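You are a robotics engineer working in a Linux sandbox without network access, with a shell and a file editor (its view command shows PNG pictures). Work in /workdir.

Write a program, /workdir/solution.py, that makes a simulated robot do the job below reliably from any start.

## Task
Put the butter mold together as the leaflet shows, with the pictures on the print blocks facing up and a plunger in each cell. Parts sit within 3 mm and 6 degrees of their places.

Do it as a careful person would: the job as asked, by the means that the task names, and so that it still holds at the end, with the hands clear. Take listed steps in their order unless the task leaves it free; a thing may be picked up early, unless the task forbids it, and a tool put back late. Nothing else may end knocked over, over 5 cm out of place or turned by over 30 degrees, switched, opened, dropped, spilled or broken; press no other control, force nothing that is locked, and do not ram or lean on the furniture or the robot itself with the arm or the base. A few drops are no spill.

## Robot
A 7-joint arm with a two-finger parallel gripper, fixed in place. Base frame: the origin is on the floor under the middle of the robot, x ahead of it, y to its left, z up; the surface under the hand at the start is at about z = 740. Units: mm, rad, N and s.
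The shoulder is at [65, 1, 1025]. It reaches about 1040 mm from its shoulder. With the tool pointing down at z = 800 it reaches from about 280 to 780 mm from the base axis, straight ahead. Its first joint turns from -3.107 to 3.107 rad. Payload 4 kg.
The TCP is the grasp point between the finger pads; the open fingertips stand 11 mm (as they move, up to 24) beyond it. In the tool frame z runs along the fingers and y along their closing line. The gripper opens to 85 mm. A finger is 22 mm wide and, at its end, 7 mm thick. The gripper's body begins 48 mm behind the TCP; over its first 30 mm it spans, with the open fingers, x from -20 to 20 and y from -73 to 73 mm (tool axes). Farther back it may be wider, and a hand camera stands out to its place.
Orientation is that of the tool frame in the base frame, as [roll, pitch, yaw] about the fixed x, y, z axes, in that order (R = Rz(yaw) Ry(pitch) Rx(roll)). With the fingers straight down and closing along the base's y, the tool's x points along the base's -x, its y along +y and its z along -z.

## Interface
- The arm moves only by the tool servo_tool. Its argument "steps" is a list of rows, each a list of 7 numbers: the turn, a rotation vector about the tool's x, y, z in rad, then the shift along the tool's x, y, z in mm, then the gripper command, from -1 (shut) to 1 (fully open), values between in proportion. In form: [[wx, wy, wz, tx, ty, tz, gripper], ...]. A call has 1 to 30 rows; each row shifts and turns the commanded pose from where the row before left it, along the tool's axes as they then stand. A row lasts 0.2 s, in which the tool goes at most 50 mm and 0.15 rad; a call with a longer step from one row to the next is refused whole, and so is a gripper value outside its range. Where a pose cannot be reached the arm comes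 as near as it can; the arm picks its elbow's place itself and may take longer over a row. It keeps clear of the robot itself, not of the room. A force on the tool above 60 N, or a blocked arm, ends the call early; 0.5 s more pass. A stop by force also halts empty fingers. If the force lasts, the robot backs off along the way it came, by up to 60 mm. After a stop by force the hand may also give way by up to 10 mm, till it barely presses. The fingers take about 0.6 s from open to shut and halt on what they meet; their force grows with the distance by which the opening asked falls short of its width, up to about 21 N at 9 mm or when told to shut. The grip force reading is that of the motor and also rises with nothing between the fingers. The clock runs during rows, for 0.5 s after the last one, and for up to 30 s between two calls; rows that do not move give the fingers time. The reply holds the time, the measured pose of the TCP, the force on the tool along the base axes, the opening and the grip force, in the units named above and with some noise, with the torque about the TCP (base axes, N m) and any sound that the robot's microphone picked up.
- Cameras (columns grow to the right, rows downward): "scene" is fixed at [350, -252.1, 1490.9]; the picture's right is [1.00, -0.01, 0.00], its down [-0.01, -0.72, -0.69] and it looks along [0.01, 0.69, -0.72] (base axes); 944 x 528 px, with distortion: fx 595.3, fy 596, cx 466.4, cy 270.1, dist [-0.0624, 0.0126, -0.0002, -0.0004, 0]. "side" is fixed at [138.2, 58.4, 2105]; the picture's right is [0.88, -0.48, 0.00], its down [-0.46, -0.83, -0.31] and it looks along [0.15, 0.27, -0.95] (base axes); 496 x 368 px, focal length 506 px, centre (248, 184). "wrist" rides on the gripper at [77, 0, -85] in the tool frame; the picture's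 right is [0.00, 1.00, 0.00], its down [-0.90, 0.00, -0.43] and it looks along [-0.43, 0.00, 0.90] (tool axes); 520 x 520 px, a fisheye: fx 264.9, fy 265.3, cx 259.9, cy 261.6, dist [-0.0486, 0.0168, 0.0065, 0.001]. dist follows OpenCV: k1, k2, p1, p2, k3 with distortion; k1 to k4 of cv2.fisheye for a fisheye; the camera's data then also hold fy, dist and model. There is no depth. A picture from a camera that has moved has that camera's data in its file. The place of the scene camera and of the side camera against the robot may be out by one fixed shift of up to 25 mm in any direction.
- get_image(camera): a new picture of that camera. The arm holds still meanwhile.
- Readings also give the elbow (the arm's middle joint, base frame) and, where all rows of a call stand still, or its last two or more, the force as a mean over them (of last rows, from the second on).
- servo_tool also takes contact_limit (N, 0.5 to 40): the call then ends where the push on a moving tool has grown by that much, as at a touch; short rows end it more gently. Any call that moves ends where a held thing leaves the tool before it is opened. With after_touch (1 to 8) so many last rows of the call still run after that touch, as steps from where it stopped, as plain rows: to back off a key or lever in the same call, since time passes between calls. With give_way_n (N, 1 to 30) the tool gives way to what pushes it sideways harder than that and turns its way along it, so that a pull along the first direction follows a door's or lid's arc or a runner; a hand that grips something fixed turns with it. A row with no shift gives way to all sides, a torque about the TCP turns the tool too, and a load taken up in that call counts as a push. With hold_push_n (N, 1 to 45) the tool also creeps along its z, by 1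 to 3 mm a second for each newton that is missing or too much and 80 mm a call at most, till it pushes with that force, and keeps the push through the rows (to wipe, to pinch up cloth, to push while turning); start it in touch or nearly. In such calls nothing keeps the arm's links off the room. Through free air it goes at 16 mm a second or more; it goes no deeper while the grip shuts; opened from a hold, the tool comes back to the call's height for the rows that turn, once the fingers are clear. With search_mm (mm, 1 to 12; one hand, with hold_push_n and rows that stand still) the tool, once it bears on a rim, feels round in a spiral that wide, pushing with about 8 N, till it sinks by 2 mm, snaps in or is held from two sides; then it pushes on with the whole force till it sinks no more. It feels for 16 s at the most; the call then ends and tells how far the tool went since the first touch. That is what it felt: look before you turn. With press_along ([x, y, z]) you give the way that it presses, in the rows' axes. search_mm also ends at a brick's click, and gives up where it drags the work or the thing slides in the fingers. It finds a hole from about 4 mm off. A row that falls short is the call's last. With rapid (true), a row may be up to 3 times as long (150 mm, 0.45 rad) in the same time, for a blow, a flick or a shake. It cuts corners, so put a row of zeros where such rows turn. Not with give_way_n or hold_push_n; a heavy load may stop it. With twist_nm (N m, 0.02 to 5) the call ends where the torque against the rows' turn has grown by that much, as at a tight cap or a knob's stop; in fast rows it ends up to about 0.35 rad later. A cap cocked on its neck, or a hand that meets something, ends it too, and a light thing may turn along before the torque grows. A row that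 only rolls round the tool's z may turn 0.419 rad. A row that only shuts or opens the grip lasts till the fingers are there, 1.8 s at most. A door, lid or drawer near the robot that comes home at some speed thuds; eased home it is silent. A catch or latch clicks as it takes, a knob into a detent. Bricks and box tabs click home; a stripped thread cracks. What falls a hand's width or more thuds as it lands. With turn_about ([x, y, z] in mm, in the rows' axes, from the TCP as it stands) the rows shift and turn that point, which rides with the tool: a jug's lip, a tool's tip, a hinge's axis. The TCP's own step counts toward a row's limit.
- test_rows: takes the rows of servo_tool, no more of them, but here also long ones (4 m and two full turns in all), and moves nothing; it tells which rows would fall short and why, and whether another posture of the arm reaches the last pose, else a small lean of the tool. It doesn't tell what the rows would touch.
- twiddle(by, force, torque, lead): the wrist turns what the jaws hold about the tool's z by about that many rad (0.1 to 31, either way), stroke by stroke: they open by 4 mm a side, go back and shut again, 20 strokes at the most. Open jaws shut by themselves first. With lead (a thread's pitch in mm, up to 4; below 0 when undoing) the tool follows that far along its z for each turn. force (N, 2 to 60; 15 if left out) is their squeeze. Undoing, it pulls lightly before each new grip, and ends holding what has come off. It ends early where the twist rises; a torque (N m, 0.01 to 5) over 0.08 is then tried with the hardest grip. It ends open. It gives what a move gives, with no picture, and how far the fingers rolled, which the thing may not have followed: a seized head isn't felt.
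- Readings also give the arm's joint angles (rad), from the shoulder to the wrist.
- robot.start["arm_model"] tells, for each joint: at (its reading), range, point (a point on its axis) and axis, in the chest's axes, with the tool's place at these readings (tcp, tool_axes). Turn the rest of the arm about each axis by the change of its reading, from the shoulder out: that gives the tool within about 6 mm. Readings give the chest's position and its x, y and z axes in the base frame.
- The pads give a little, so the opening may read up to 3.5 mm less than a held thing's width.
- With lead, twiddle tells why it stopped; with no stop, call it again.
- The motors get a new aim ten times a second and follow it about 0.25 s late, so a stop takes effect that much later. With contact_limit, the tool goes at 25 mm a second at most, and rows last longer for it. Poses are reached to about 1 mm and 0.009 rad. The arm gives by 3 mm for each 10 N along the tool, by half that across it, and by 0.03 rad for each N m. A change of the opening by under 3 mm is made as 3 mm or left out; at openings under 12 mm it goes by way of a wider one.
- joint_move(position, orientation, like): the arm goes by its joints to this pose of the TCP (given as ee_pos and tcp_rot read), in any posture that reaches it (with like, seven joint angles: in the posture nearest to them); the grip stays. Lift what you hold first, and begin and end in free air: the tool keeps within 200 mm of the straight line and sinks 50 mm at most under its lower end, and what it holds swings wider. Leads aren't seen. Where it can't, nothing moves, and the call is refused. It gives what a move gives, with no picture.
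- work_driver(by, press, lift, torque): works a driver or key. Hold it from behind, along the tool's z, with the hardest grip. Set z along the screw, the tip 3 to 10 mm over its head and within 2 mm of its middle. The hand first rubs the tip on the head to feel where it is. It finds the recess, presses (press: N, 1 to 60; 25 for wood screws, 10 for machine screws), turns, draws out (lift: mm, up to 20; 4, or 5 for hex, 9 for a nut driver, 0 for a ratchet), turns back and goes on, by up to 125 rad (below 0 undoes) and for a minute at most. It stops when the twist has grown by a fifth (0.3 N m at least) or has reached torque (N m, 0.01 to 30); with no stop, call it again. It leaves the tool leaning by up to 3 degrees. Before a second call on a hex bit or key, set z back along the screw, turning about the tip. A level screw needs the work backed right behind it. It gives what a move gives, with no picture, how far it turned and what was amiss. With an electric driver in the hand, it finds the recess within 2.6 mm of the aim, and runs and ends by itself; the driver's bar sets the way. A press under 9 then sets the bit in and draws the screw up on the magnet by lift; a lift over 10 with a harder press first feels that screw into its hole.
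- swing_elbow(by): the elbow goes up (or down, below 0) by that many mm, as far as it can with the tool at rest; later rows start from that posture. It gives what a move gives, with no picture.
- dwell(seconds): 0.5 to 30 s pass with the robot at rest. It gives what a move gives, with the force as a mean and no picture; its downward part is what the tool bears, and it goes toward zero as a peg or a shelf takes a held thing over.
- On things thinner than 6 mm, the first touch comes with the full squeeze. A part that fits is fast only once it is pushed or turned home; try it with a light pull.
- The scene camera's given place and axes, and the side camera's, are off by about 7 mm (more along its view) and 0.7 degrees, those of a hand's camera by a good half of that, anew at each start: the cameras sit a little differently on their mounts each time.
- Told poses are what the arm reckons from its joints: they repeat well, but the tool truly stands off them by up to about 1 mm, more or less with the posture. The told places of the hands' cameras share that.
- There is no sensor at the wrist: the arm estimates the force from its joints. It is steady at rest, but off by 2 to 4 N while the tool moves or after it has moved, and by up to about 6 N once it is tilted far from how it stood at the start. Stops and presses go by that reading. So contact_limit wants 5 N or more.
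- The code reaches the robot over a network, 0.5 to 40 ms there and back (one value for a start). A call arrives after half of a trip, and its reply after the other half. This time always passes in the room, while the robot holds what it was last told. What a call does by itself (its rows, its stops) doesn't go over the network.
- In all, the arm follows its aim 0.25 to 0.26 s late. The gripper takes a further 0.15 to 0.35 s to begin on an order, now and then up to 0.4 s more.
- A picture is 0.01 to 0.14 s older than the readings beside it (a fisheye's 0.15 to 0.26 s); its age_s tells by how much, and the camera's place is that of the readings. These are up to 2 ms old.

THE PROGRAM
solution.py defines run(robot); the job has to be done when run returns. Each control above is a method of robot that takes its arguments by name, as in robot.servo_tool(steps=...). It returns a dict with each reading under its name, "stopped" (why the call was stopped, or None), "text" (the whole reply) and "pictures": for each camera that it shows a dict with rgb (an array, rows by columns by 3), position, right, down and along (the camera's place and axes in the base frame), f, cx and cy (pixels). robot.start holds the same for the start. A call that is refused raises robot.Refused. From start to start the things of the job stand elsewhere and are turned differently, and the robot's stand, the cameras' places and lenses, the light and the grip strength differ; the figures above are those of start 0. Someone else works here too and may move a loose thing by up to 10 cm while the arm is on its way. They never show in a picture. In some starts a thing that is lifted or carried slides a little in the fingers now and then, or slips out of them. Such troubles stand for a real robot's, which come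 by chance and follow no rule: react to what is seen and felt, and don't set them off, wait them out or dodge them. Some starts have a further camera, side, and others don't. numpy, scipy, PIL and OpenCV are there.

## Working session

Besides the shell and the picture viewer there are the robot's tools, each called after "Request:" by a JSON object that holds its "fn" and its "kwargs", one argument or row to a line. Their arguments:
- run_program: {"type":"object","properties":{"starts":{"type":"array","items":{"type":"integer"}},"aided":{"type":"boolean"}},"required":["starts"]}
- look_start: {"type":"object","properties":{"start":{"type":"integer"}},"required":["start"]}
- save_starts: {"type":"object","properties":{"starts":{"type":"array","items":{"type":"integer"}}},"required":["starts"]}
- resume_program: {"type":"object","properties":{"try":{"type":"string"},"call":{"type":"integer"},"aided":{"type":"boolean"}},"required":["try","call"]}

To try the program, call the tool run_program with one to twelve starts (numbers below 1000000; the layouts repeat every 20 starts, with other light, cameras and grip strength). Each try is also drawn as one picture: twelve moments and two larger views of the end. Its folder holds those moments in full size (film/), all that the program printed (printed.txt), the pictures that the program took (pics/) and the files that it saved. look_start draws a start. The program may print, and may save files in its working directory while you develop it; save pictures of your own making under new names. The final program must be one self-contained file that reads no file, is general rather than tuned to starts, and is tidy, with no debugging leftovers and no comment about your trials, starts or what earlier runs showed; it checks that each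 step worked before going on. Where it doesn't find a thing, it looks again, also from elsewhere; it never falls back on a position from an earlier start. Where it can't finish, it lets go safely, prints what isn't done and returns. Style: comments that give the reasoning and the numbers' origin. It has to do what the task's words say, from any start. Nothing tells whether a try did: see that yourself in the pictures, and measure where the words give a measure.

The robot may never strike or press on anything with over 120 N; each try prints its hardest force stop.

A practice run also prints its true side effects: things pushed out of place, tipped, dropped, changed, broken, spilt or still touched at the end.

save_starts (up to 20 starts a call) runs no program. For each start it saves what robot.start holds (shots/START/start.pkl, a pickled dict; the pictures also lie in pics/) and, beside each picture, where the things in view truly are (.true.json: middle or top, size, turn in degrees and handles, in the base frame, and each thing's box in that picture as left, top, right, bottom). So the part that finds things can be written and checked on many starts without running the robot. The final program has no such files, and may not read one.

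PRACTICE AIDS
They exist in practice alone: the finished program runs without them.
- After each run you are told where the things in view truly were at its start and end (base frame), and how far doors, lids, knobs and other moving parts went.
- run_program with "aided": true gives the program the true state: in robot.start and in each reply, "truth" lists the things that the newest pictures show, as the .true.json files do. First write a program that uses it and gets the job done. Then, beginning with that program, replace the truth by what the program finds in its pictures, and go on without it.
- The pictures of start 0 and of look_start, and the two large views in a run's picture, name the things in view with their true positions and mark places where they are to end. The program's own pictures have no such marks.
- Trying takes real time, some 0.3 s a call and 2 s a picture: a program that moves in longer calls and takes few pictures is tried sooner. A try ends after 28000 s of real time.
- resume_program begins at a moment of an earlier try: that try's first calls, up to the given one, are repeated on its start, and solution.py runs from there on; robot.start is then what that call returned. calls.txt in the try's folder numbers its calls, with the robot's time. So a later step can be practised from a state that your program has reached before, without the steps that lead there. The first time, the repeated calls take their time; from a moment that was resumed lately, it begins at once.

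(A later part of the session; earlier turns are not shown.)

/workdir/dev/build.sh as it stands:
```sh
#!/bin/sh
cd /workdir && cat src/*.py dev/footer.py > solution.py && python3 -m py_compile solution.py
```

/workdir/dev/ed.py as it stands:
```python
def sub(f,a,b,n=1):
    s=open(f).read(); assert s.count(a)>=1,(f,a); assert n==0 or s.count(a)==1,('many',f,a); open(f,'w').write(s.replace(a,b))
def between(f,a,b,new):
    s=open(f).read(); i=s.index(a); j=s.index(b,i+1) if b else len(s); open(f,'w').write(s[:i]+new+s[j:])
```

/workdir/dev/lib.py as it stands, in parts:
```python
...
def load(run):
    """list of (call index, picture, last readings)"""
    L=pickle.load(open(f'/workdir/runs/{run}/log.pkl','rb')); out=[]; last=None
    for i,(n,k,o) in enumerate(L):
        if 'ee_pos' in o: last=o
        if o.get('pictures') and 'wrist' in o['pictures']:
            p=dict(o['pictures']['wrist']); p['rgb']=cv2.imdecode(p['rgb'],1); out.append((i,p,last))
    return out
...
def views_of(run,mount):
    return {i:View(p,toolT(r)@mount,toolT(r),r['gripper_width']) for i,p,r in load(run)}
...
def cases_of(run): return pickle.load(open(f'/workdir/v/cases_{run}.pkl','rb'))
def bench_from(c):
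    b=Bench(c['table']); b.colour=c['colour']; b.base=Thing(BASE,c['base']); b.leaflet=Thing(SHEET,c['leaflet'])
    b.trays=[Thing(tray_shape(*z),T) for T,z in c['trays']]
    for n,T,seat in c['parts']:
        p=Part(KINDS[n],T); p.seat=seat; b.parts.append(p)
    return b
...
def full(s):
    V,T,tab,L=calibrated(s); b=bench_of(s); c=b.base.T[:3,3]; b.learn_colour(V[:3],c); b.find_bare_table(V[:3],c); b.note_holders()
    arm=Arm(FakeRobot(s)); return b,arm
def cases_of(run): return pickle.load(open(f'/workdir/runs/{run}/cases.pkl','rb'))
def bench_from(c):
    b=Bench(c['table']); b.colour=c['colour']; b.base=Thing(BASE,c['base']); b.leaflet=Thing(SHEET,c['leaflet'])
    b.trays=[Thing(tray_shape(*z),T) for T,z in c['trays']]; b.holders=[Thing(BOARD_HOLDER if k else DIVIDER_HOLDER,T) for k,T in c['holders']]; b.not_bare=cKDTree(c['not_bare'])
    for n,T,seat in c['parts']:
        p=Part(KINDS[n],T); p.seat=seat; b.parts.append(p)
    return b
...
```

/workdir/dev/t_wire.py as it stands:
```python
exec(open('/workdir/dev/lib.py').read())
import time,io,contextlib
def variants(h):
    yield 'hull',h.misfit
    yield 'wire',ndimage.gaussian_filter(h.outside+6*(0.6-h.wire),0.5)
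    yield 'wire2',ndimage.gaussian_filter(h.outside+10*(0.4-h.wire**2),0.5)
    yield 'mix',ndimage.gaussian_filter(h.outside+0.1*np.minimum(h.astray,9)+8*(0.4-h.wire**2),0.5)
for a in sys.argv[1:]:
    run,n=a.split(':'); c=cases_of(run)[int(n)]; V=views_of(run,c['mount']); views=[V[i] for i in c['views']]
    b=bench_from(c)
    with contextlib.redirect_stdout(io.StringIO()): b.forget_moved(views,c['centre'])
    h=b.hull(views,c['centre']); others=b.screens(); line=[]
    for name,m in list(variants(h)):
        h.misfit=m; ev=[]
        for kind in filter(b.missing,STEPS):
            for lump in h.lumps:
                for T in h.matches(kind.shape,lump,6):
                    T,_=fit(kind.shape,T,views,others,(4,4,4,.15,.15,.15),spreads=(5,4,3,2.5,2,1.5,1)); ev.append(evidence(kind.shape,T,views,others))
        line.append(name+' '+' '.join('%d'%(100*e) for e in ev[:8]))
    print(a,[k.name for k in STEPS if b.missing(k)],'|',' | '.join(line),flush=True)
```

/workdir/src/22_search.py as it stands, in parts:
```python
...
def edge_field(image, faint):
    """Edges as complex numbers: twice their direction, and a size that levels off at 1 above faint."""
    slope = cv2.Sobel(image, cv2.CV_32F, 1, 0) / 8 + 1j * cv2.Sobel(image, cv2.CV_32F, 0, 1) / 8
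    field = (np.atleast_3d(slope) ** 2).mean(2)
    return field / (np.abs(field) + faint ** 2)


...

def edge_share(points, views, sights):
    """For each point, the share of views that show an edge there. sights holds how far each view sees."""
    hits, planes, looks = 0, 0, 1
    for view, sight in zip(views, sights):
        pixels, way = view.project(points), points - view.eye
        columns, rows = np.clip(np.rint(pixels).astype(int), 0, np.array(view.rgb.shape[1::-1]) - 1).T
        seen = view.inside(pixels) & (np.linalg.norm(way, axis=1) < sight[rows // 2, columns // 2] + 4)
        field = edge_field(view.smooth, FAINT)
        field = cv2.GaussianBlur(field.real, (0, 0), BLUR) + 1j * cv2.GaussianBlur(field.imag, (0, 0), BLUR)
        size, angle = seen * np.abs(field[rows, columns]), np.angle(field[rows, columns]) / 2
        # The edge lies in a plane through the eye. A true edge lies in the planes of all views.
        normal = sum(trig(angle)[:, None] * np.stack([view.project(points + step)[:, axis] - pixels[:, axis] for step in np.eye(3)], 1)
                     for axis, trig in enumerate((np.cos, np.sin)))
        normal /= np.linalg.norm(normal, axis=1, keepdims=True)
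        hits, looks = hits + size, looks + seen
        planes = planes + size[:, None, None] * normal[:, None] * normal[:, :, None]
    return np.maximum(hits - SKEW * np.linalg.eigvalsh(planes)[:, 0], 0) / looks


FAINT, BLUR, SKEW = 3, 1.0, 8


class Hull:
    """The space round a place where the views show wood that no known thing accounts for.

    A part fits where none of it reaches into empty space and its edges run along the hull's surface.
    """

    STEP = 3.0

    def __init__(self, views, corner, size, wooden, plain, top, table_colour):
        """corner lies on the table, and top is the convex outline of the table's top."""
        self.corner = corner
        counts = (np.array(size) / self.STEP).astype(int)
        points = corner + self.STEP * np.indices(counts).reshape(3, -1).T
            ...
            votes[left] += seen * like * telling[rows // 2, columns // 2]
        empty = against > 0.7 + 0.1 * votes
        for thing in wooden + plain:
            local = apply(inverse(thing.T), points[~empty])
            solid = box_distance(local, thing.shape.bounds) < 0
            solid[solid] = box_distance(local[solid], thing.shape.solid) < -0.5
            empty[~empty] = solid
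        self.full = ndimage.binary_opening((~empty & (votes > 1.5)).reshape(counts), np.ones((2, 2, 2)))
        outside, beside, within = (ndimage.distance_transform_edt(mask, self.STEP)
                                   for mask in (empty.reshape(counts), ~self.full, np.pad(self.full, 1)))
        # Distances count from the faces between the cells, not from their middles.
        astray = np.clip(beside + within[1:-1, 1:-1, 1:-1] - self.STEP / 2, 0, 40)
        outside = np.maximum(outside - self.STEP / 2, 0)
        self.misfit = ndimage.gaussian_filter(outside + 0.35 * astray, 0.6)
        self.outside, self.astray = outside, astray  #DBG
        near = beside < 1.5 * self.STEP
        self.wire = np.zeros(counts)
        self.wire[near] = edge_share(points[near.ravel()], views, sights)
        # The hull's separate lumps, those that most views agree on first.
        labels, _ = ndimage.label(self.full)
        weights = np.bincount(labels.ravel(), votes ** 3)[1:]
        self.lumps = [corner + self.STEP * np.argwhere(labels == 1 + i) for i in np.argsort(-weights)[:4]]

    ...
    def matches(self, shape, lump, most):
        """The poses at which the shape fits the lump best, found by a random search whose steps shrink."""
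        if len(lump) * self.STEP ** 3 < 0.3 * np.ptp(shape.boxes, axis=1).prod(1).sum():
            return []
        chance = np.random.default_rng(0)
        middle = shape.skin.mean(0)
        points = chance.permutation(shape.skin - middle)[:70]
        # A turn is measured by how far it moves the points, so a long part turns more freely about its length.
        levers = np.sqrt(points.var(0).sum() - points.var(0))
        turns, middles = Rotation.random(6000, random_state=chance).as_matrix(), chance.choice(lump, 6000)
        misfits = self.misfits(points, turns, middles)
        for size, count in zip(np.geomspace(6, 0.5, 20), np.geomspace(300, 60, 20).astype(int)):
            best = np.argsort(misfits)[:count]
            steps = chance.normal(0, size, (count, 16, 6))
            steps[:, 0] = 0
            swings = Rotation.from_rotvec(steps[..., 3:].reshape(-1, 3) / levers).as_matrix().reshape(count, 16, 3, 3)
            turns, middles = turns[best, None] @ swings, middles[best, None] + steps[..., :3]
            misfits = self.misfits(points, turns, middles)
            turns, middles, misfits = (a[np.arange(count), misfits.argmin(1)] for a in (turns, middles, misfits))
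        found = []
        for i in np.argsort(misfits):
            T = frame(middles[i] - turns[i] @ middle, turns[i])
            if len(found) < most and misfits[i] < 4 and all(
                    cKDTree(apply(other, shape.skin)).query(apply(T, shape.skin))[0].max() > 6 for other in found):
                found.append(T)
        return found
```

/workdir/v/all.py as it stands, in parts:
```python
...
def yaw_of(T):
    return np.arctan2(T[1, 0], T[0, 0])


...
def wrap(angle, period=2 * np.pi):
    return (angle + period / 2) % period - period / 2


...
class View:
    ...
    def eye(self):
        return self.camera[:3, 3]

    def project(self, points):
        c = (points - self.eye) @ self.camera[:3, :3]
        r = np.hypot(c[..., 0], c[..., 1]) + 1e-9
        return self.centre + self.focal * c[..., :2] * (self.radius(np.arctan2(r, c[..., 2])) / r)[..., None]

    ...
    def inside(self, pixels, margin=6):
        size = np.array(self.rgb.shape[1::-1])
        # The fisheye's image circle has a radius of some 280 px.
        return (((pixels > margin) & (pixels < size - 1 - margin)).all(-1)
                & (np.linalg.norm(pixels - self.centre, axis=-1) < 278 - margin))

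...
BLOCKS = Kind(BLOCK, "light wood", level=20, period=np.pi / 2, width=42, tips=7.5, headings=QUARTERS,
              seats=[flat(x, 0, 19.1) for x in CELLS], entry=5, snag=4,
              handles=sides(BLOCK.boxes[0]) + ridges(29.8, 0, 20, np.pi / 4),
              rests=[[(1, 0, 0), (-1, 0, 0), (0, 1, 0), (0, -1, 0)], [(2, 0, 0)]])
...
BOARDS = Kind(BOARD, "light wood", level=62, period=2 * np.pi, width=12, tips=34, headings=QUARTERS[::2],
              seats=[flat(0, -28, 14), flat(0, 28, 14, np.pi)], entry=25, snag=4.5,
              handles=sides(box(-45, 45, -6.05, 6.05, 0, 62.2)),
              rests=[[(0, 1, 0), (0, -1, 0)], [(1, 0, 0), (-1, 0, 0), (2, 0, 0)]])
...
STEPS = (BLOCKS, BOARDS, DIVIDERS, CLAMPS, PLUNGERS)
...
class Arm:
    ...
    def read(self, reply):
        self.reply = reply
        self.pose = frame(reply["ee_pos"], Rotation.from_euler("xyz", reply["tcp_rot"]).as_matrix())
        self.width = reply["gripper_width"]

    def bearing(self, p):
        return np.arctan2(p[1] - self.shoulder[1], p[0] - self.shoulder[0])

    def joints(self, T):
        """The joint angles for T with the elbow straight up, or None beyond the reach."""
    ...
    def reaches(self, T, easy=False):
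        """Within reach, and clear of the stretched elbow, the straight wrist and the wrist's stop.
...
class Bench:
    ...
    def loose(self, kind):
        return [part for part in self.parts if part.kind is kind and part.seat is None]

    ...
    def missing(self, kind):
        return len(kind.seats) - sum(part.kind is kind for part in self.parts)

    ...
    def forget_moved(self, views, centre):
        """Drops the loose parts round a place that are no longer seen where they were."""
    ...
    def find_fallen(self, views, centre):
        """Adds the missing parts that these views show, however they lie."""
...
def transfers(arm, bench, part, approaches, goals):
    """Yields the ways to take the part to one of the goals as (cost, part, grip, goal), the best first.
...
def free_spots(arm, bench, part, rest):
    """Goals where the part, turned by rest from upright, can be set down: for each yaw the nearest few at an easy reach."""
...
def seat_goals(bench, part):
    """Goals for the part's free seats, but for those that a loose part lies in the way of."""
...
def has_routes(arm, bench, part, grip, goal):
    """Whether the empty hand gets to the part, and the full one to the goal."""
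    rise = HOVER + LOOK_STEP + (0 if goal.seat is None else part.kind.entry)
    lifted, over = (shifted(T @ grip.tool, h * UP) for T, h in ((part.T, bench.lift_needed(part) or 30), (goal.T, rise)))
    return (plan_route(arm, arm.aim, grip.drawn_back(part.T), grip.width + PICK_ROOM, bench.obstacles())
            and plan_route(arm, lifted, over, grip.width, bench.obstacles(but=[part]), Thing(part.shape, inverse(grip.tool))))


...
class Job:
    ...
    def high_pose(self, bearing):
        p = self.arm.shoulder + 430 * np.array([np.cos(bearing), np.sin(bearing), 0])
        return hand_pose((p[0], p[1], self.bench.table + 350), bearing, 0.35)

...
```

```bash
cd /workdir && export OMP_NUM_THREADS=1 OPENBLAS_NUM_THREADS=1 && python3 - <<'EOF'
exec(open('dev/ed.py').read())
sub('src/22_search.py',"FAINT, BLUR, SKEW = 3, 1.0, 8","FAINT, BLUR, SKEW = 2, 0.8, 12")
between('dev/t_wire.py',"    yield 'wire',","for a in sys","""    if not h.full.any(): return
    th=np.quantile(h.wire[h.full],0.9); d=np.minimum(ndimage.distance_transform_edt(h.wire<th,3.0),12)
    yield 'wire',ndimage.gaussian_filter(0.3*h.outside+d*0.35+3*(0.3-h.wire),0.5)
    yield 'mix',ndimage.gaussian_filter(0.6*h.outside+0.1*np.minimum(h.astray,9)+d*0.25+3*(0.3-h.wire),0.5)
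""")
EOF
ls runs/015*/cases.pkl v/cases_* 2>/dev/null | tr '\n' ' '
python3 - <<'EOF' > /tmp/cases.txt
import glob,pickle
out=[]
for f in sorted(glob.glob('/workdir/runs/015*/cases.pkl')):
    r=f.split('/')[-2]
    C=pickle.load(open(f,'rb'))
    out+=[f'{r}:{i}' for i,c in enumerate(C[:6]) if len(c['parts'])<17 and (i==0 or len(c['parts'])<len(C[i-1].get('after',C[i-1]['parts'])) or len(c.get('after',[]))>len(c['parts']))]
print(' '.join(out))
EOF
cat /tmp/cases.txt
python3 dev/t_wire.py 024_start44:0 024_start54:0 024_start54:1 033_start75:0 034_start79:0 034_start79:1 034_start79:3 034_start80:0 034_start81:0 034_start81:2 034_start81:4 034_start84:0 & python3 dev/t_wire.py $(cat /tmp/cases.txt); wait
```

```text
runs/015_start20/cases.pkl runs/015_start21/cases.pkl runs/015_start23/cases.pkl runs/015_start24/cases.pkl runs/015_start28/cases.pkl runs/015_start29/cases.pkl v/cases_011_start0.pkl v/cases_011_start1.pkl v/cases_011_start10.pkl v/cases_011_start3.pkl v/cases_011_start4.pkl v/cases_011_start6.pkl v/cases_011_start8.pkl v/cases_011_start9.pkl 015_start20:0 015_start20:1 015_start20:2 015_start20:3 015_start20:4 015_start20:5 015_start21:0 015_start21:1 015_start21:2 015_start21:3 015_start21:4 015_start21:5 015_start23:0 015_start23:1 015_start23:2 015_start23:3 015_start23:4 015_start23:5 015_start24:0 015_start24:1 015_start24:2 015_start24:3 015_start24:4 015_start24:5 015_start28:0 015_start28:1 015_start28:2 015_start28:3 015_start28:4 015_start28:5 015_start29:0 015_start29:1 015_start29:2 015_start29:3 015_start29:4 015_start29:5
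015_start20:0 ['block'] | hull 88 | wire 88 | mix 88
024_start44:0 ['block'] | hull 86 51 55 57 48 56 57 | wire 86 51 50 56 51 57 55 | mix 86 57 56 54 48 56 57
015_start20:1 ['divider'] | hull 84 | wire 85 25 | mix 85
024_start54:0 ['block'] | hull 82 | wire 82 | mix 82
015_start20:2 ['plunger'] | hull 83 83 47 45 | wire 84 84 83 84 46 44 48 45 | mix 83 84 84 49 41 48
024_start54:1 ['plunger'] | hull 85 84 85 84 | wire 84 85 | mix 84 84
033_start75:0 ['board'] | hull 90 63 60 86 54 65 | wire 61 63 73 60 56 56 | mix 63 75 60 90 52 64
015_start20:3 ['clamp'] | hull 87 87 20 17 16 28 27 22 | wire 86 86 30 30 28 30 29 25 | mix 87 86 29 34 25 30 26 33
034_start79:0 ['divider'] | hull 89 | wire 88 | mix 89
034_start79:1 ['clamp'] | hull 84 | wire 84 84 | mix 84 84
015_start20:4 ['board', 'clamp'] | hull 52 92 60 92 47 57 29 28 | wire 89 61 89 92 57 65 21 27 | mix 88 61 92 56 88 92 20 27
034_start79:3 ['plunger'] | hull 87 87 87 | wire 87 86 87 87 | mix 87 87 87
034_start80:0 ['block'] | hull 85 | wire 86 | mix 86
034_start81:0 ['block'] | hull 85 | wire 85 | mix 85
034_start81:2 ['divider'] | hull 18 20 17 69 | wire 70 68 51 | mix 69 51 31 29
034_start81:4 ['plunger'] | hull 77 78 77 77 | wire 77 77 77 | mix 77 77 77
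034_start84:0 ['divider'] | hull 85 55 53 46 32 55 | wire 85 | mix 86
015_start20:5 ['board', 'divider', 'clamp'] | hull 19 19 21 20 41 40 27 25 | wire 20 20 22 25 22 52 27 33 | mix 17 20 21 20 19 52 24 34
015_start21:0 ['block'] | hull 77 | wire 78 | mix 77
015_start21:1 ['block', 'divider'] | hull 25 14 19 71 38 31 39 82 | wire 28 29 73 74 28 82 81 40 | mix 27 21 73 81 30 78 68
015_start21:2 ['divider', 'plunger'] | hull 23 27 10 11 13 18 10 14 | wire 30 35 34 28 29 27 35 34 | mix 27 24 24 26 25 35 35 35
015_start21:3 ['divider', 'clamp', 'plunger'] | hull 25 23 26 25 23 23 25 23 | wire 38 29 24 20 29 33 39 28 | mix 38 28 21 24 16 35 40 19
015_start21:4 ['board', 'divider', 'clamp', 'plunger'] | hull 86 87 78 87 77 63 33 21 | wire 92 87 92 78 87 87 64 53 | mix 92 87 78 87 77 53 64 49
015_start21:5 ['divider', 'clamp', 'plunger'] | hull 35 18 19 35 27 25 27 27 | wire 35 25 37 24 40 62 27 36 | mix 24 24 27 40 31 37 30 32
015_start23:0 ['block'] | hull 86 86 | wire 86 87 | mix 86
015_start23:1 ['divider'] | hull 90 | wire 90 38 40 41 46 32 40 | mix 90
015_start23:2 ['divider', 'plunger'] | hull 22 22 24 22 25 36 44 39 | wire 24 21 24 20 24 30 33 35 | mix 20 23 19 19 20 21 33 29
Still running in the background as job /tmp/bash_jobs.1000/013325808072 (pid 7513).
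```

```bash
tail -n +28 /tmp/bash_jobs.1000/013325808072/stdout; kill -- -$(cat /tmp/bash_jobs.1000/013325808072/pid)
```

```text
015_start23:2 ['divider', 'plunger'] | hull 22 22 24 22 25 36 44 39 | wire 24 21 24 20 24 30 33 35 | mix 20 23 19 19 20 21 33 29
015_start23:3 ['divider', 'clamp', 'plunger'] | hull 28 16 22 18 25 24 31 31 | wire 22 24 28 19 16 20 26 28 | mix 17 19 17 20 17 18 26 30
015_start23:4 ['board', 'divider'] | hull 60 93 56 88 88 51 36 26 | wire 60 50 57 93 55 50 8 36 | mix 60 93 56 93 88 49 34 32
015_start23:5 ['divider'] | hull 79 79 14 31 19 20 18 38 | wire 79 33 33 38 34 37 40 90 | mix 79 90 50 15 20
015_start24:0 ['block'] | hull 83 | wire 84 84 | mix 84 84
015_start24:1 ['block', 'divider'] | hull 18 25 19 25 18 23 24 24 | wire 66 64 65 64 43 22 81 81 | mix 58 63 64 25 24 20 81 44
015_start24:2 ['divider', 'plunger'] | hull 24 25 21 23 26 24 83 82 | wire 79 46 40 21 21 27 33 31 | mix 79 79 26 23 30 27 82 83
015_start24:3 ['divider', 'clamp', 'plunger'] | hull 27 30 26 25 24 29 28 28 | wire 79 79 80 79 47 43 24 38 | mix 78 79 29 30 31 29 29 29
015_start24:4 ['board', 'divider', 'clamp', 'plunger'] | hull 59 56 42 84 87 84 24 25 | wire 51 87 58 57 86 59 31 37 | mix 54 87 59 65 56 59 32 30
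015_start24:5 ['divider', 'clamp', 'plunger'] | hull 27 28 31 29 12 12 87 12 | wire 32 34 30 32 32 28 87 91 | mix 32 30 30 32 28 22 88 91
015_start28:0 ['block'] | hull 92 | wire 92 | mix 92
015_start28:1 ['block', 'divider'] | hull 21 18 16 16 17 20 59 86 | wire 23 81 80 19 86 16 17 18 | mix 21 20 80 80 23 21 86 15
015_start28:2 ['block', 'plunger'] | hull 28 24 25 25 24 21 37 40 | wire 45 46 45 68 69 23 41 40 | mix 45 45 24 68 41 69 40 38
015_start28:3 ['block', 'clamp'] | hull 31 26 33 24 39 30 36 31 | wire 27 31 36 33 37 35 30 46 | mix 28 27 33 31 29 29 40 33
015_start28:4 ['board', 'divider', 'clamp'] | hull 60 92 92 48 65 85 41 14 | wire 96 91 96 91 92 89 66 60 | mix 96 91 92 53 92 92 47 58
015_start28:5 ['board', 'divider', 'clamp'] | hull 52 84 77 74 78 87 19 33 | wire 95 90 95 88 87 90 24 24 | mix 95 95 90 87 94 90 22 20
015_start29:0 ['block'] | hull 81 | wire 82 | mix 81
015_start29:1 ['divider'] | hull 86 | wire 52 44 86 | mix 86
015_start29:2 ['plunger'] | hull 63 62 29 77 33 33 | wire 63 63 62 63 62 39 24 29 | mix 63 63 63 62 38 62 43 46
015_start29:3 ['board', 'divider'] | hull 45 74 67 46 89 25 18 25 | wire 92 53 53 45 47 89 29 27 | mix 92 53 45 52 46 64 28 28
```

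```bash
cd /workdir && export OMP_NUM_THREADS=1 OPENBLAS_NUM_THREADS=1 && python3 - <<'EOF'
exec(open('dev/ed.py').read())
f='src/22_search.py'
between(f,"def edge_share(","class Hull:",'''def edge_share(points, views, sights):
    """For each point, the share of views that show an edge there. sights holds how far each view sees."""
    hits, planes, looks = 0, 0, 1
    for view, sight in zip(views, sights):
        pixels = view.project(points)
        columns, rows = np.clip(np.rint(pixels).astype(int), 0, np.array(view.rgb.shape[1::-1]) - 1).T
        seen = view.inside(pixels) & (np.linalg.norm(points - view.eye, axis=1) < sight[rows // 2, columns // 2] + 4)
        field = ndimage.gaussian_filter(edge_field(view.smooth, 2), 0.8)[rows, columns]
        size, angle = seen * np.abs(field), np.angle(field) / 2
        # An edge in a picture stands for a plane through the eye; those of a true edge share one line.
        slopes = np.stack([view.project(points + step) - pixels for step in np.eye(3)], 1)
        normal = (slopes * np.stack([np.cos(angle), np.sin(angle)], 1)[:, None]).sum(2)
        normal /= np.linalg.norm(normal, axis=1, keepdims=True)
        hits, looks = hits + size, looks + seen
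        planes = planes + size[:, None, None] * normal[:, None] * normal[:, :, None]
    return np.maximum(hits - 12 * np.linalg.eigvalsh(planes)[:, 0], 0) / looks


''')
sub(f,'''    A part fits where none of it reaches into empty space and its edges run along the hull's surface.
''','''    A part fits where none of it reaches into empty space, and its edges run along the hull's surface
    and along lines that many views show. In a heap only those lines tell the parts apart.
''')
between(f,"        outside, beside, within = (ndimage","        # The hull's separate lumps",'''        outside, beside, within = (ndimage.distance_transform_edt(mask, self.STEP)
                                   for mask in (empty.reshape(counts), ~self.full, np.pad(self.full, 1)))
        near, lines = beside < 1.5 * self.STEP, np.zeros(counts)
        lines[near] = edge_share(points[near.ravel()], views, sights)
        off_line = ndimage.distance_transform_edt(lines < np.quantile(np.r_[lines[self.full], 1], 0.9), self.STEP)
        # Distances count from the faces between the cells, not from their middles.
        outside, off_surface = (np.maximum(d - self.STEP / 2, 0) for d in (outside, beside + within[1:-1, 1:-1, 1:-1]))
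        self.misfit = ndimage.gaussian_filter(
            0.5 * outside + 0.07 * np.minimum(off_surface, 9) + 0.3 * np.minimum(off_line, 12) - 3 * lines, 0.5)
''')
sub(f,"misfits[i] < 4 and all(","misfits[i] < 3.1 and all(")
EOF
cat > /tmp/h.py <<'EOF'
exec(open('/workdir/dev/lib.py').read())
import time,io,contextlib
for a in sys.argv[1:]:
    run,n=a.split(':'); c=cases_of(run)[int(n)]; V=views_of(run,c['mount']); views=[V[i] for i in c['views']]
    b=bench_from(c); t=time.time()
    with contextlib.redirect_stdout(io.StringIO()): b.forget_moved(views,c['centre'])
    print(a,[b.missing(k) for k in STEPS]); b.find_fallen(views,c['centre']); print('   left',[b.missing(k) for k in STEPS],round(time.time()-t),flush=True)
EOF
python3 /tmp/h.py 034_start80:1 033_start75:0 034_start81:2 032_start62:0 > /tmp/a & python3 /tmp/h.py 034_start80:2 015_start24:2 015_start28:2 > /tmp/b; wait; cat /tmp/a /tmp/b
```

```text
034_start80:1 [0, 0, 4, 0, 0]
   fallen divider [ 27.44 538.9  755.4 ] [-0.95  0.27  0.14] 0.87 False None
   fallen divider [ 95.73 627.92 756.29] [ 0.88 -0.23  0.41] 0.73 False None
   fallen divider [ 59.7  586.48 758.36] [-0.95  0.3   0.12] 0.86 False None
   fallen divider [130.53 680.74 744.22] [-0.13  0.01  0.99] 0.85 False None
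   left [0, 0, 0, 0, 0] 47
033_start75:0 [0, 1, 0, 0, 0]
   fallen board [441.15 485.06 743.89] [ 0.   -0.14  0.99] 0.91 False None
   left [0, 0, 0, 0, 0] 14
034_start81:2 [0, 0, 2, 0, 0]
   fallen divider [129.47 539.53 746.28] [-0.53  0.    0.85] 0.69 False None
   fallen divider [147.57 572.33 744.83] [0.17 0.   0.99] 0.73 False None
   left [0, 0, 0, 0, 0] 16
032_start62:0 [1, 0, 0, 0, 0]
   fallen block [403.93 476.53 759.29] [-0.04  0.    1.  ] 0.69 False 3
   left [0, 0, 0, 0, 0] 9
034_start80:2 [0, 0, 4, 0, 0]
   fallen divider [ 27.39 538.82 755.78] [ 0.95 -0.27  0.13] 0.87 False None
   fallen divider [ 95.7  628.38 756.07] [-0.87  0.25  0.42] 0.76 False None
   fallen divider [ 59.9  586.38 758.17] [-0.95  0.3   0.13] 0.83 False None
   fallen divider [129.1  678.91 744.15] [-0.17 -0.    0.98] 0.77 False None
   left [0, 0, 0, 0, 0] 41
015_start24:2 [0, 0, 1, 0, 1]
   fallen plunger [ 591.63 -144.13  763.53] [ 0. -0.  1.] 0.83 False None
   fallen divider [511.72 -28.56 768.52] [-1.   -0.    0.01] 0.79 False None
   left [0, 0, 0, 0, 0] 22
015_start28:2 [1, 0, 0, 0, 1]
   fallen plunger [364.11 505.8  763.71] [-0. -0.  1.] 0.89 False None
   fallen block [389.06 475.56 761.07] [-0. -1. -0.] 0.91 False None
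   left [0, 0, 0, 0, 0] 22
```

```bash
cd /workdir && sh dev/build.sh && python3 -c "
import pickle
for c in pickle.load(open('runs/034_start80/states.pkl','rb'))[-7:]: print(c['call'],c['what'],c['time'])"
```

```text
142 advance 284.8
163 advance 317.2
192 inspect 358.0
202 advance 379.9
206 search 388.6
307 advance 660.3
325 search 706.0
```

Request:
{"fn": "resume_program", "kwargs": {
  "try": "034_start80",
  "call": 206
}}

```text
start 80: the program crashed; ended at 387 s after 0 calls; force stops 0; side effects: none; picture: runs/035_start80/film.png
truly, at the start (base frame, mm): marble mold base middle [281.0, 454.0, 752.0], turned 1.0 degrees; print block middle [360.0, 209.0, 754.0], turned -42.0 degrees; print block middle [408.0, 261.0, 754.0], turned -42.0 degrees; print block middle [455.0, 312.0, 754.0], turned -42.0 degrees; print block middle [674.0, 396.0, 750.0], turned 118.0 degrees; grooved side board middle [-9.0, 739.0, 775.0], turned 45.0 degrees; grooved side board middle [33.0, 697.0, 775.0], turned 45.0 degrees; mold divider middle [13.0, 562.0, 777.0], turned 45.0 degrees; mold divider middle [52.0, 601.0, 777.0], turned 45.0 degrees; mold divider middle [90.0, 640.0, 777.0], turned 45.0 degrees; mold divider middle [129.0, 680.0, 777.0], turned 45.0 degrees; mold divider middle [168.0, 719.0, 777.0], turned 45.0 degrees; mold clamp middle [655.0, 303.0, 767.0], turned -134.0 degrees; mold clamp middle [568.0, 228.0, 771.0], turned 164.0 degrees; butter plunger middle [418.0, 156.0, 780.0], turned -42.0 degrees; butter plunger middle [471.0, 235.0, 780.0], turned -155.0 degrees
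truly, at the end (base frame, mm): marble mold base middle [281.0, 454.0, 752.0], turned 1.0 degrees; print block middle [363.0, 456.0, 769.0], turned 1.0 degrees; print block middle [201.0, 452.0, 769.0], turned 1.0 degrees; print block middle [255.0, 453.0, 769.0], turned 1.0 degrees; print block middle [309.0, 455.0, 769.0], turned 91.0 degrees; grooved side board middle [280.0, 482.0, 785.0], turned -179.0 degrees; grooved side board middle [281.0, 426.0, 785.0], turned 1.0 degrees; mold divider middle [54.0, 557.0, 760.0], turned 100.0 degrees; mold divider middle [87.0, 604.0, 763.0], turned 101.0 degrees; mold divider middle [120.0, 645.0, 770.0], turned 70.0 degrees; mold divider middle [133.0, 683.0, 777.0], turned 45.0 degrees; mold divider middle [168.0, 718.0, 777.0], turned 45.0 degrees; mold clamp middle [655.0, 303.0, 767.0], turned -134.0 degrees; mold clamp middle [568.0, 228.0, 771.0], turned 164.0 degrees; butter plunger middle [418.0, 156.0, 780.0], turned -42.0 degrees; butter plunger middle [471.0, 235.0, 780.0], turned -155.0 degrees

Traceback (most recent call last):
  File "solution.py", line 2191, in run
    if "arm_model" not in robot.start or robot.start["time"] > 1: _resume(REC)
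                                                                  ~~~~~~~^^^^^
  File "solution.py", line 2164, in _resume
    c = min(c, key=lambda c: np.linalg.norm(c["aim"][:3, 3] - rec.start["ee_pos"]) + 9 * (c["run"] != INJECT.get("run", c["run"]))); print("resume", c["run"], c["call"], c["what"])
ValueError: min() iterable argument is empty
```

Request:
{"fn": "resume_program", "kwargs": {
  "try": "034_start80",
  "call": 207
}}

```text
start 80: the program ran to its end; ended at 1067 s after 360 calls; force stops 0; side effects: none; picture: runs/036_start80/film.png
truly, at the start (base frame, mm): marble mold base middle [281.0, 454.0, 752.0], turned 1.0 degrees; print block middle [360.0, 209.0, 754.0], turned -42.0 degrees; print block middle [408.0, 261.0, 754.0], turned -42.0 degrees; print block middle [455.0, 312.0, 754.0], turned -42.0 degrees; print block middle [674.0, 396.0, 750.0], turned 118.0 degrees; grooved side board middle [-9.0, 739.0, 775.0], turned 45.0 degrees; grooved side board middle [33.0, 697.0, 775.0], turned 45.0 degrees; mold divider middle [13.0, 562.0, 777.0], turned 45.0 degrees; mold divider middle [52.0, 601.0, 777.0], turned 45.0 degrees; mold divider middle [90.0, 640.0, 777.0], turned 45.0 degrees; mold divider middle [129.0, 680.0, 777.0], turned 45.0 degrees; mold divider middle [168.0, 719.0, 777.0], turned 45.0 degrees; mold clamp middle [655.0, 303.0, 767.0], turned -134.0 degrees; mold clamp middle [568.0, 228.0, 771.0], turned 164.0 degrees; butter plunger middle [418.0, 156.0, 780.0], turned -42.0 degrees; butter plunger middle [471.0, 235.0, 780.0], turned -155.0 degrees
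truly, at the end (base frame, mm): marble mold base middle [281.0, 454.0, 752.0], turned 1.0 degrees; print block middle [362.0, 456.0, 769.0], turned 2.0 degrees; print block middle [201.0, 452.0, 769.0], turned 1.0 degrees; print block middle [255.0, 453.0, 769.0], turned 1.0 degrees; print block middle [309.0, 455.0, 769.0], turned 92.0 degrees; grooved side board middle [280.0, 482.0, 785.0], turned -179.0 degrees; grooved side board middle [281.0, 426.0, 785.0], turned 1.0 degrees; mold divider middle [227.0, 453.0, 797.0], turned 1.0 degrees; mold divider middle [281.0, 454.0, 797.0], turned 1.0 degrees; mold divider middle [173.0, 451.0, 797.0], turned -179.0 degrees; mold divider middle [389.0, 457.0, 797.0], turned 1.0 degrees; mold divider middle [335.0, 456.0, 797.0], turned 1.0 degrees; mold clamp middle [150.0, 450.0, 815.0], turned 1.0 degrees; mold clamp middle [412.0, 457.0, 815.0], turned -179.0 degrees; butter plunger middle [255.0, 454.0, 815.0], turned 1.0 degrees; butter plunger middle [200.0, 452.0, 815.0], turned -88.0 degrees
resume 034 206 search
```

```bash
cd /workdir && cp -r src bak/src6 && grep -E "^[a-zA-Z]|fallen|forget|in hand|after" runs/036_start80/dbg.txt | cut -c1-130 | head -60; cat runs/036_start80/time.txt
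```

```text
resume 034 206 search
   forget divider [ 13.4 563.  743.3] 144 1035
   forget divider [ 52.2 601.9 743.3] 127 1007
   forget divider [ 90.8 640.7 743.1] 156 898
   forget divider [130.4 679.9 743.3] 275 903
   fallen divider [ 95.5 628.  756.1] [-0.9  0.2  0.4] 0.74 False None
   fallen divider [ 27.5 539.  755.6] [-1.   0.3  0.1] 0.88 False None
   fallen divider [ 59.6 586.4 758.4] [-0.9  0.3  0.1] 0.85 False None
   fallen divider [130.  679.8 743.9] [-0.2  0.   1. ] 0.84 False None
divider to None lean 0.7 t 414.1 call 16 width 52.8 cost 0.58 end lean 0.79
   in hand [-0.  -0.1  0.  -0.7 -0.1 -1.4] 0.95 width 52.8
   after  [-0.6  0.4  1.4  0.4  1.1  3.4] stopped in row [ 2.   1.4 -1.1]
divider to None lean 0.48 t 505.9 call 53 width 52.8 cost 0.51 end lean 1.05
   in hand [ 1.4 -0.1 -3.7  0.4 -6.8 -0.2] 0.99 width 52.8
   after  [ 0.5  0.5  0.9  2.2 -7.9  4.6] stopped in row [ 0.9  2.9 -1. ]
divider to None lean 0.41 t 573.6 call 87 width 52.8 cost 0.01 end lean 0.79
   in hand [ 0.1  0.  -8.1 -0.2  0.5  0.6] 0.66 width 52.8
   after  [ 0.4  0.6 -2.2  1.  -0.4  3.8]  [-4.  -1.2  2.8]
divider to 4 lean 0.21 t 651.2 call 124 width 10 cost 0.0 end lean 0.15
   in hand [ 0.  -0.2 -2.9 -0.8 -0.4 -0.9] 0.94 width 10.0
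   after  [ 0.9  0.2  4.9 -2.7 -4.4  3.8] stopped in row [-2.2  0.8  0.5]
divider to 0 lean 0.0 t 685.4 call 142 width 10 cost 0.0 end lean 0.0
   in hand [ 0.1 -0.  -0.  -0.3  0.  -0.1] 0.84 width 10.0
   after  [ 0.3 -0.3 -0.   3.  -0.3 -2.7]  [-1.3 -0.6  5.8]
divider to 1 lean 0.0 t 713.0 call 160 width 10 cost 0.0 end lean 0.0
   in hand [ 0.1 -0.  -0.   0.2 -0.3  0. ] 0.89 width 10.0
   after  [-0.1 -0.1  0.2  0.2 -1.4  1. ]  [-1.5 -0.8  5.5]
divider to 2 lean 0.0 t 739.0 call 177 width 10 cost 0.0 end lean 0.0
   in hand [ 0.   0.1 -0.   0.9 -0.3  0.2] 0.66 width 10.0
   after  [0.4 0.2 0.2 0.2 0.3 4. ]  [-2.8  0.6  4.4]
divider to 3 lean 0.15 t 765.5 call 194 width 10 cost 0.0 end lean 0.15
   in hand [-0.  -0.2 -3.8 -0.1 -0.2 -0.7] 0.85 width 10.0
   after  [ 0.1  0.5 -0.8  0.2 -0.5  0.3]  [-1.3  0.7  4.7]
clamp to 1 lean 0.0 t 811.2 call 220 width 14 cost 0.0 end lean 0.0
   in hand [-0.1 -0.1  0.1 -0.5  0.3  7.7] 0.8 width 14.0
   after  [-0.5 -0.5  0.6  1.1  1.7 -1.2]  [-2.5 -0.8  6.6]
clamp to 0 lean 0.0 t 853.6 call 244 width 14 cost 0.0 end lean 0.0
   in hand [ 0.1 -0.1  0.  -0.7 -0.7  0.8] 0.84 width 14.0
   after  [ 0.5 -0.6  1.  -2.3 -6.7 -3.1] stopped in row [-1.2  0.1  0.7]
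plunger to 1 lean 0.0 t 913.5 call 278 width 16 cost 0.0 end lean 0.0
   in hand [ 0.1 -0.1 -0.  -0.9 -1.   7.9] 0.9 width 16.0
   after  [ 0.8 -0.   0.1  3.  -0.3 -2.7] stopped in row [-1.7  1.4  0.7]
plunger to 3 lean 0.0 t 945.5 call 295 width 16 cost 0.0 end lean 0.0
   in hand [-0.  -0.1 -0.  -0.7  0.2 -5.5] 0.8 width 16.0
   after  [ 0.4 -0.7 -0.1  0.9 -0.1 -6.3] stopped in row [-0.9  0.9  1.1]
plunger to 0 lean 0.0 t 977.3 call 314 width 16 cost 0.0 end lean 0.0
   in hand [ 0.2 -0.1 -0.1 -0.  -1.5 34.2] 0.99 width 16.0
   after  [ 0.5 -0.1  0.2 -1.9 -3.  -0.5] stopped in row [-1.1 -0.4  1.8]
plunger to 2 lean 0.0 t 1006.9 call 332 width 16 cost 0.0 end lean 0.0
   in hand [-0.  -0.1 -0.  -0.3  0.2  8.3] 0.94 width 16.0
   after  [ 0.8 -0.4 -0.1 -1.5 -0.3  4.2]  [-1.7 -0.4  6.9]
426 s real, 126 s cpu
```

```bash
cd /workdir && export OMP_NUM_THREADS=1 OPENBLAS_NUM_THREADS=1 && python3 -c "
import pickle,numpy as np
np.set_printoptions(precision=2,suppress=True)
m=pickle.load(open('shots/0/start.pkl','rb'))['arm_model']; print(m['range'])"
cat > dev/t_board.py <<'EOF'
"""From which on-end poses does a board get to a seat?"""
exec(open('/workdir/dev/lib.py').read())
import time
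for s in map(int,sys.argv[1:]):
    b,arm=full(s); arm.aim=Job.high_pose(type('x',(),{'arm':arm,'bench':b}),arm.bearing(b.base.T[:3,3]))
    for i,p in enumerate(b.loose(BLOCKS)): p.seat=i; p.T=b.base.T@BLOCKS.seats[i]
    part=b.loose(BOARDS)[0]; t=time.time(); n=[0]*5; ex=None
    for rest in BOARDS.rests[1]:
        for g in free_spots(arm,b,part,rest):
            was=part.T; part.T=g.T; n[0]+=1
            ok=[a for a in BOARDS.approaches if a.width<20 and (g.T@a.tool)[2,2]<-0.25 and arm.reaches(g.T@a.tool) and any((x.T@a.tool)[2,2]<-0.25 and arm.reaches(x.T@a.tool) for x in seat_goals(b,part))]
            n[1]+=bool(ok)
            if ok:
                w=next(transfers(arm,b,part,ok,seat_goals(b,part)),None); n[2]+=bool(w)
                if w and has_routes(arm,b,*w[1:]): n[3]+=1; ex=(round(w[0],2),g.T[:3,3].round(),arm.joints(g.T@w[2].tool))
            part.T=was
    print(s,'mold vs radial %.0f'%np.degrees(wrap(yaw_of(b.base.T)-arm.bearing(b.base.T[:3,3]),np.pi)),n,ex,round(time.time()-t),flush=True)
EOF
(timeout 280 python3 dev/t_board.py 0 2 4 6 & timeout 280 python3 dev/t_board.py 12 15 16 19; wait)
```

```text
[[-3.05433, 3.05433], [-2.19911, 2.19911], [-3.05433, 3.05433], [0.03491, 2.53073], [-3.05433, 3.05433], [-2.04204, 2.04204], [-3.05433, 3.05433]]
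```

```bash
cd /workdir; ls; ls src dev bak; wc -l src/*; cat dev/build.sh
```

```text
__pycache__
bak
dev
pics
runs
shots
solution.py
src
start0
v
bak:
src1
src2
src3
src4
src5
src6

dev:
aims.py
all_hull.sh
brief.py
build.sh
cal.py
calls.py
clampstat.py
collect.py
drift.py
ed.py
exp1.py
exp2.py
exp_drop.py
exp_grid.py
exp_rub.py
exp_tilt.py
exp_unfold.py
footer.py
g.py
joints.py
lib.py
pics.py
plot.py
replay.py
shape.py
t2.py
t_board.py
t_check.py
t_check2.py
t_hull.py
t_plan.py
t_route.py
t_wire.py

src:
00_head.py
10_geom.py
20_vision.py
22_search.py
23_calib.py
25_parts.py
30_arm.py
40_bench.py
50_plan.py
60_job.py
    12 src/00_head.py
    89 src/10_geom.py
   370 src/20_vision.py
   199 src/22_search.py
    45 src/23_calib.py
   192 src/25_parts.py
   141 src/30_arm.py
   304 src/40_bench.py
   269 src/50_plan.py
   488 src/60_job.py
  2109 total
#!/bin/sh
cd /workdir && cat src/*.py dev/footer.py > solution.py && python3 -m py_compile solution.py
```

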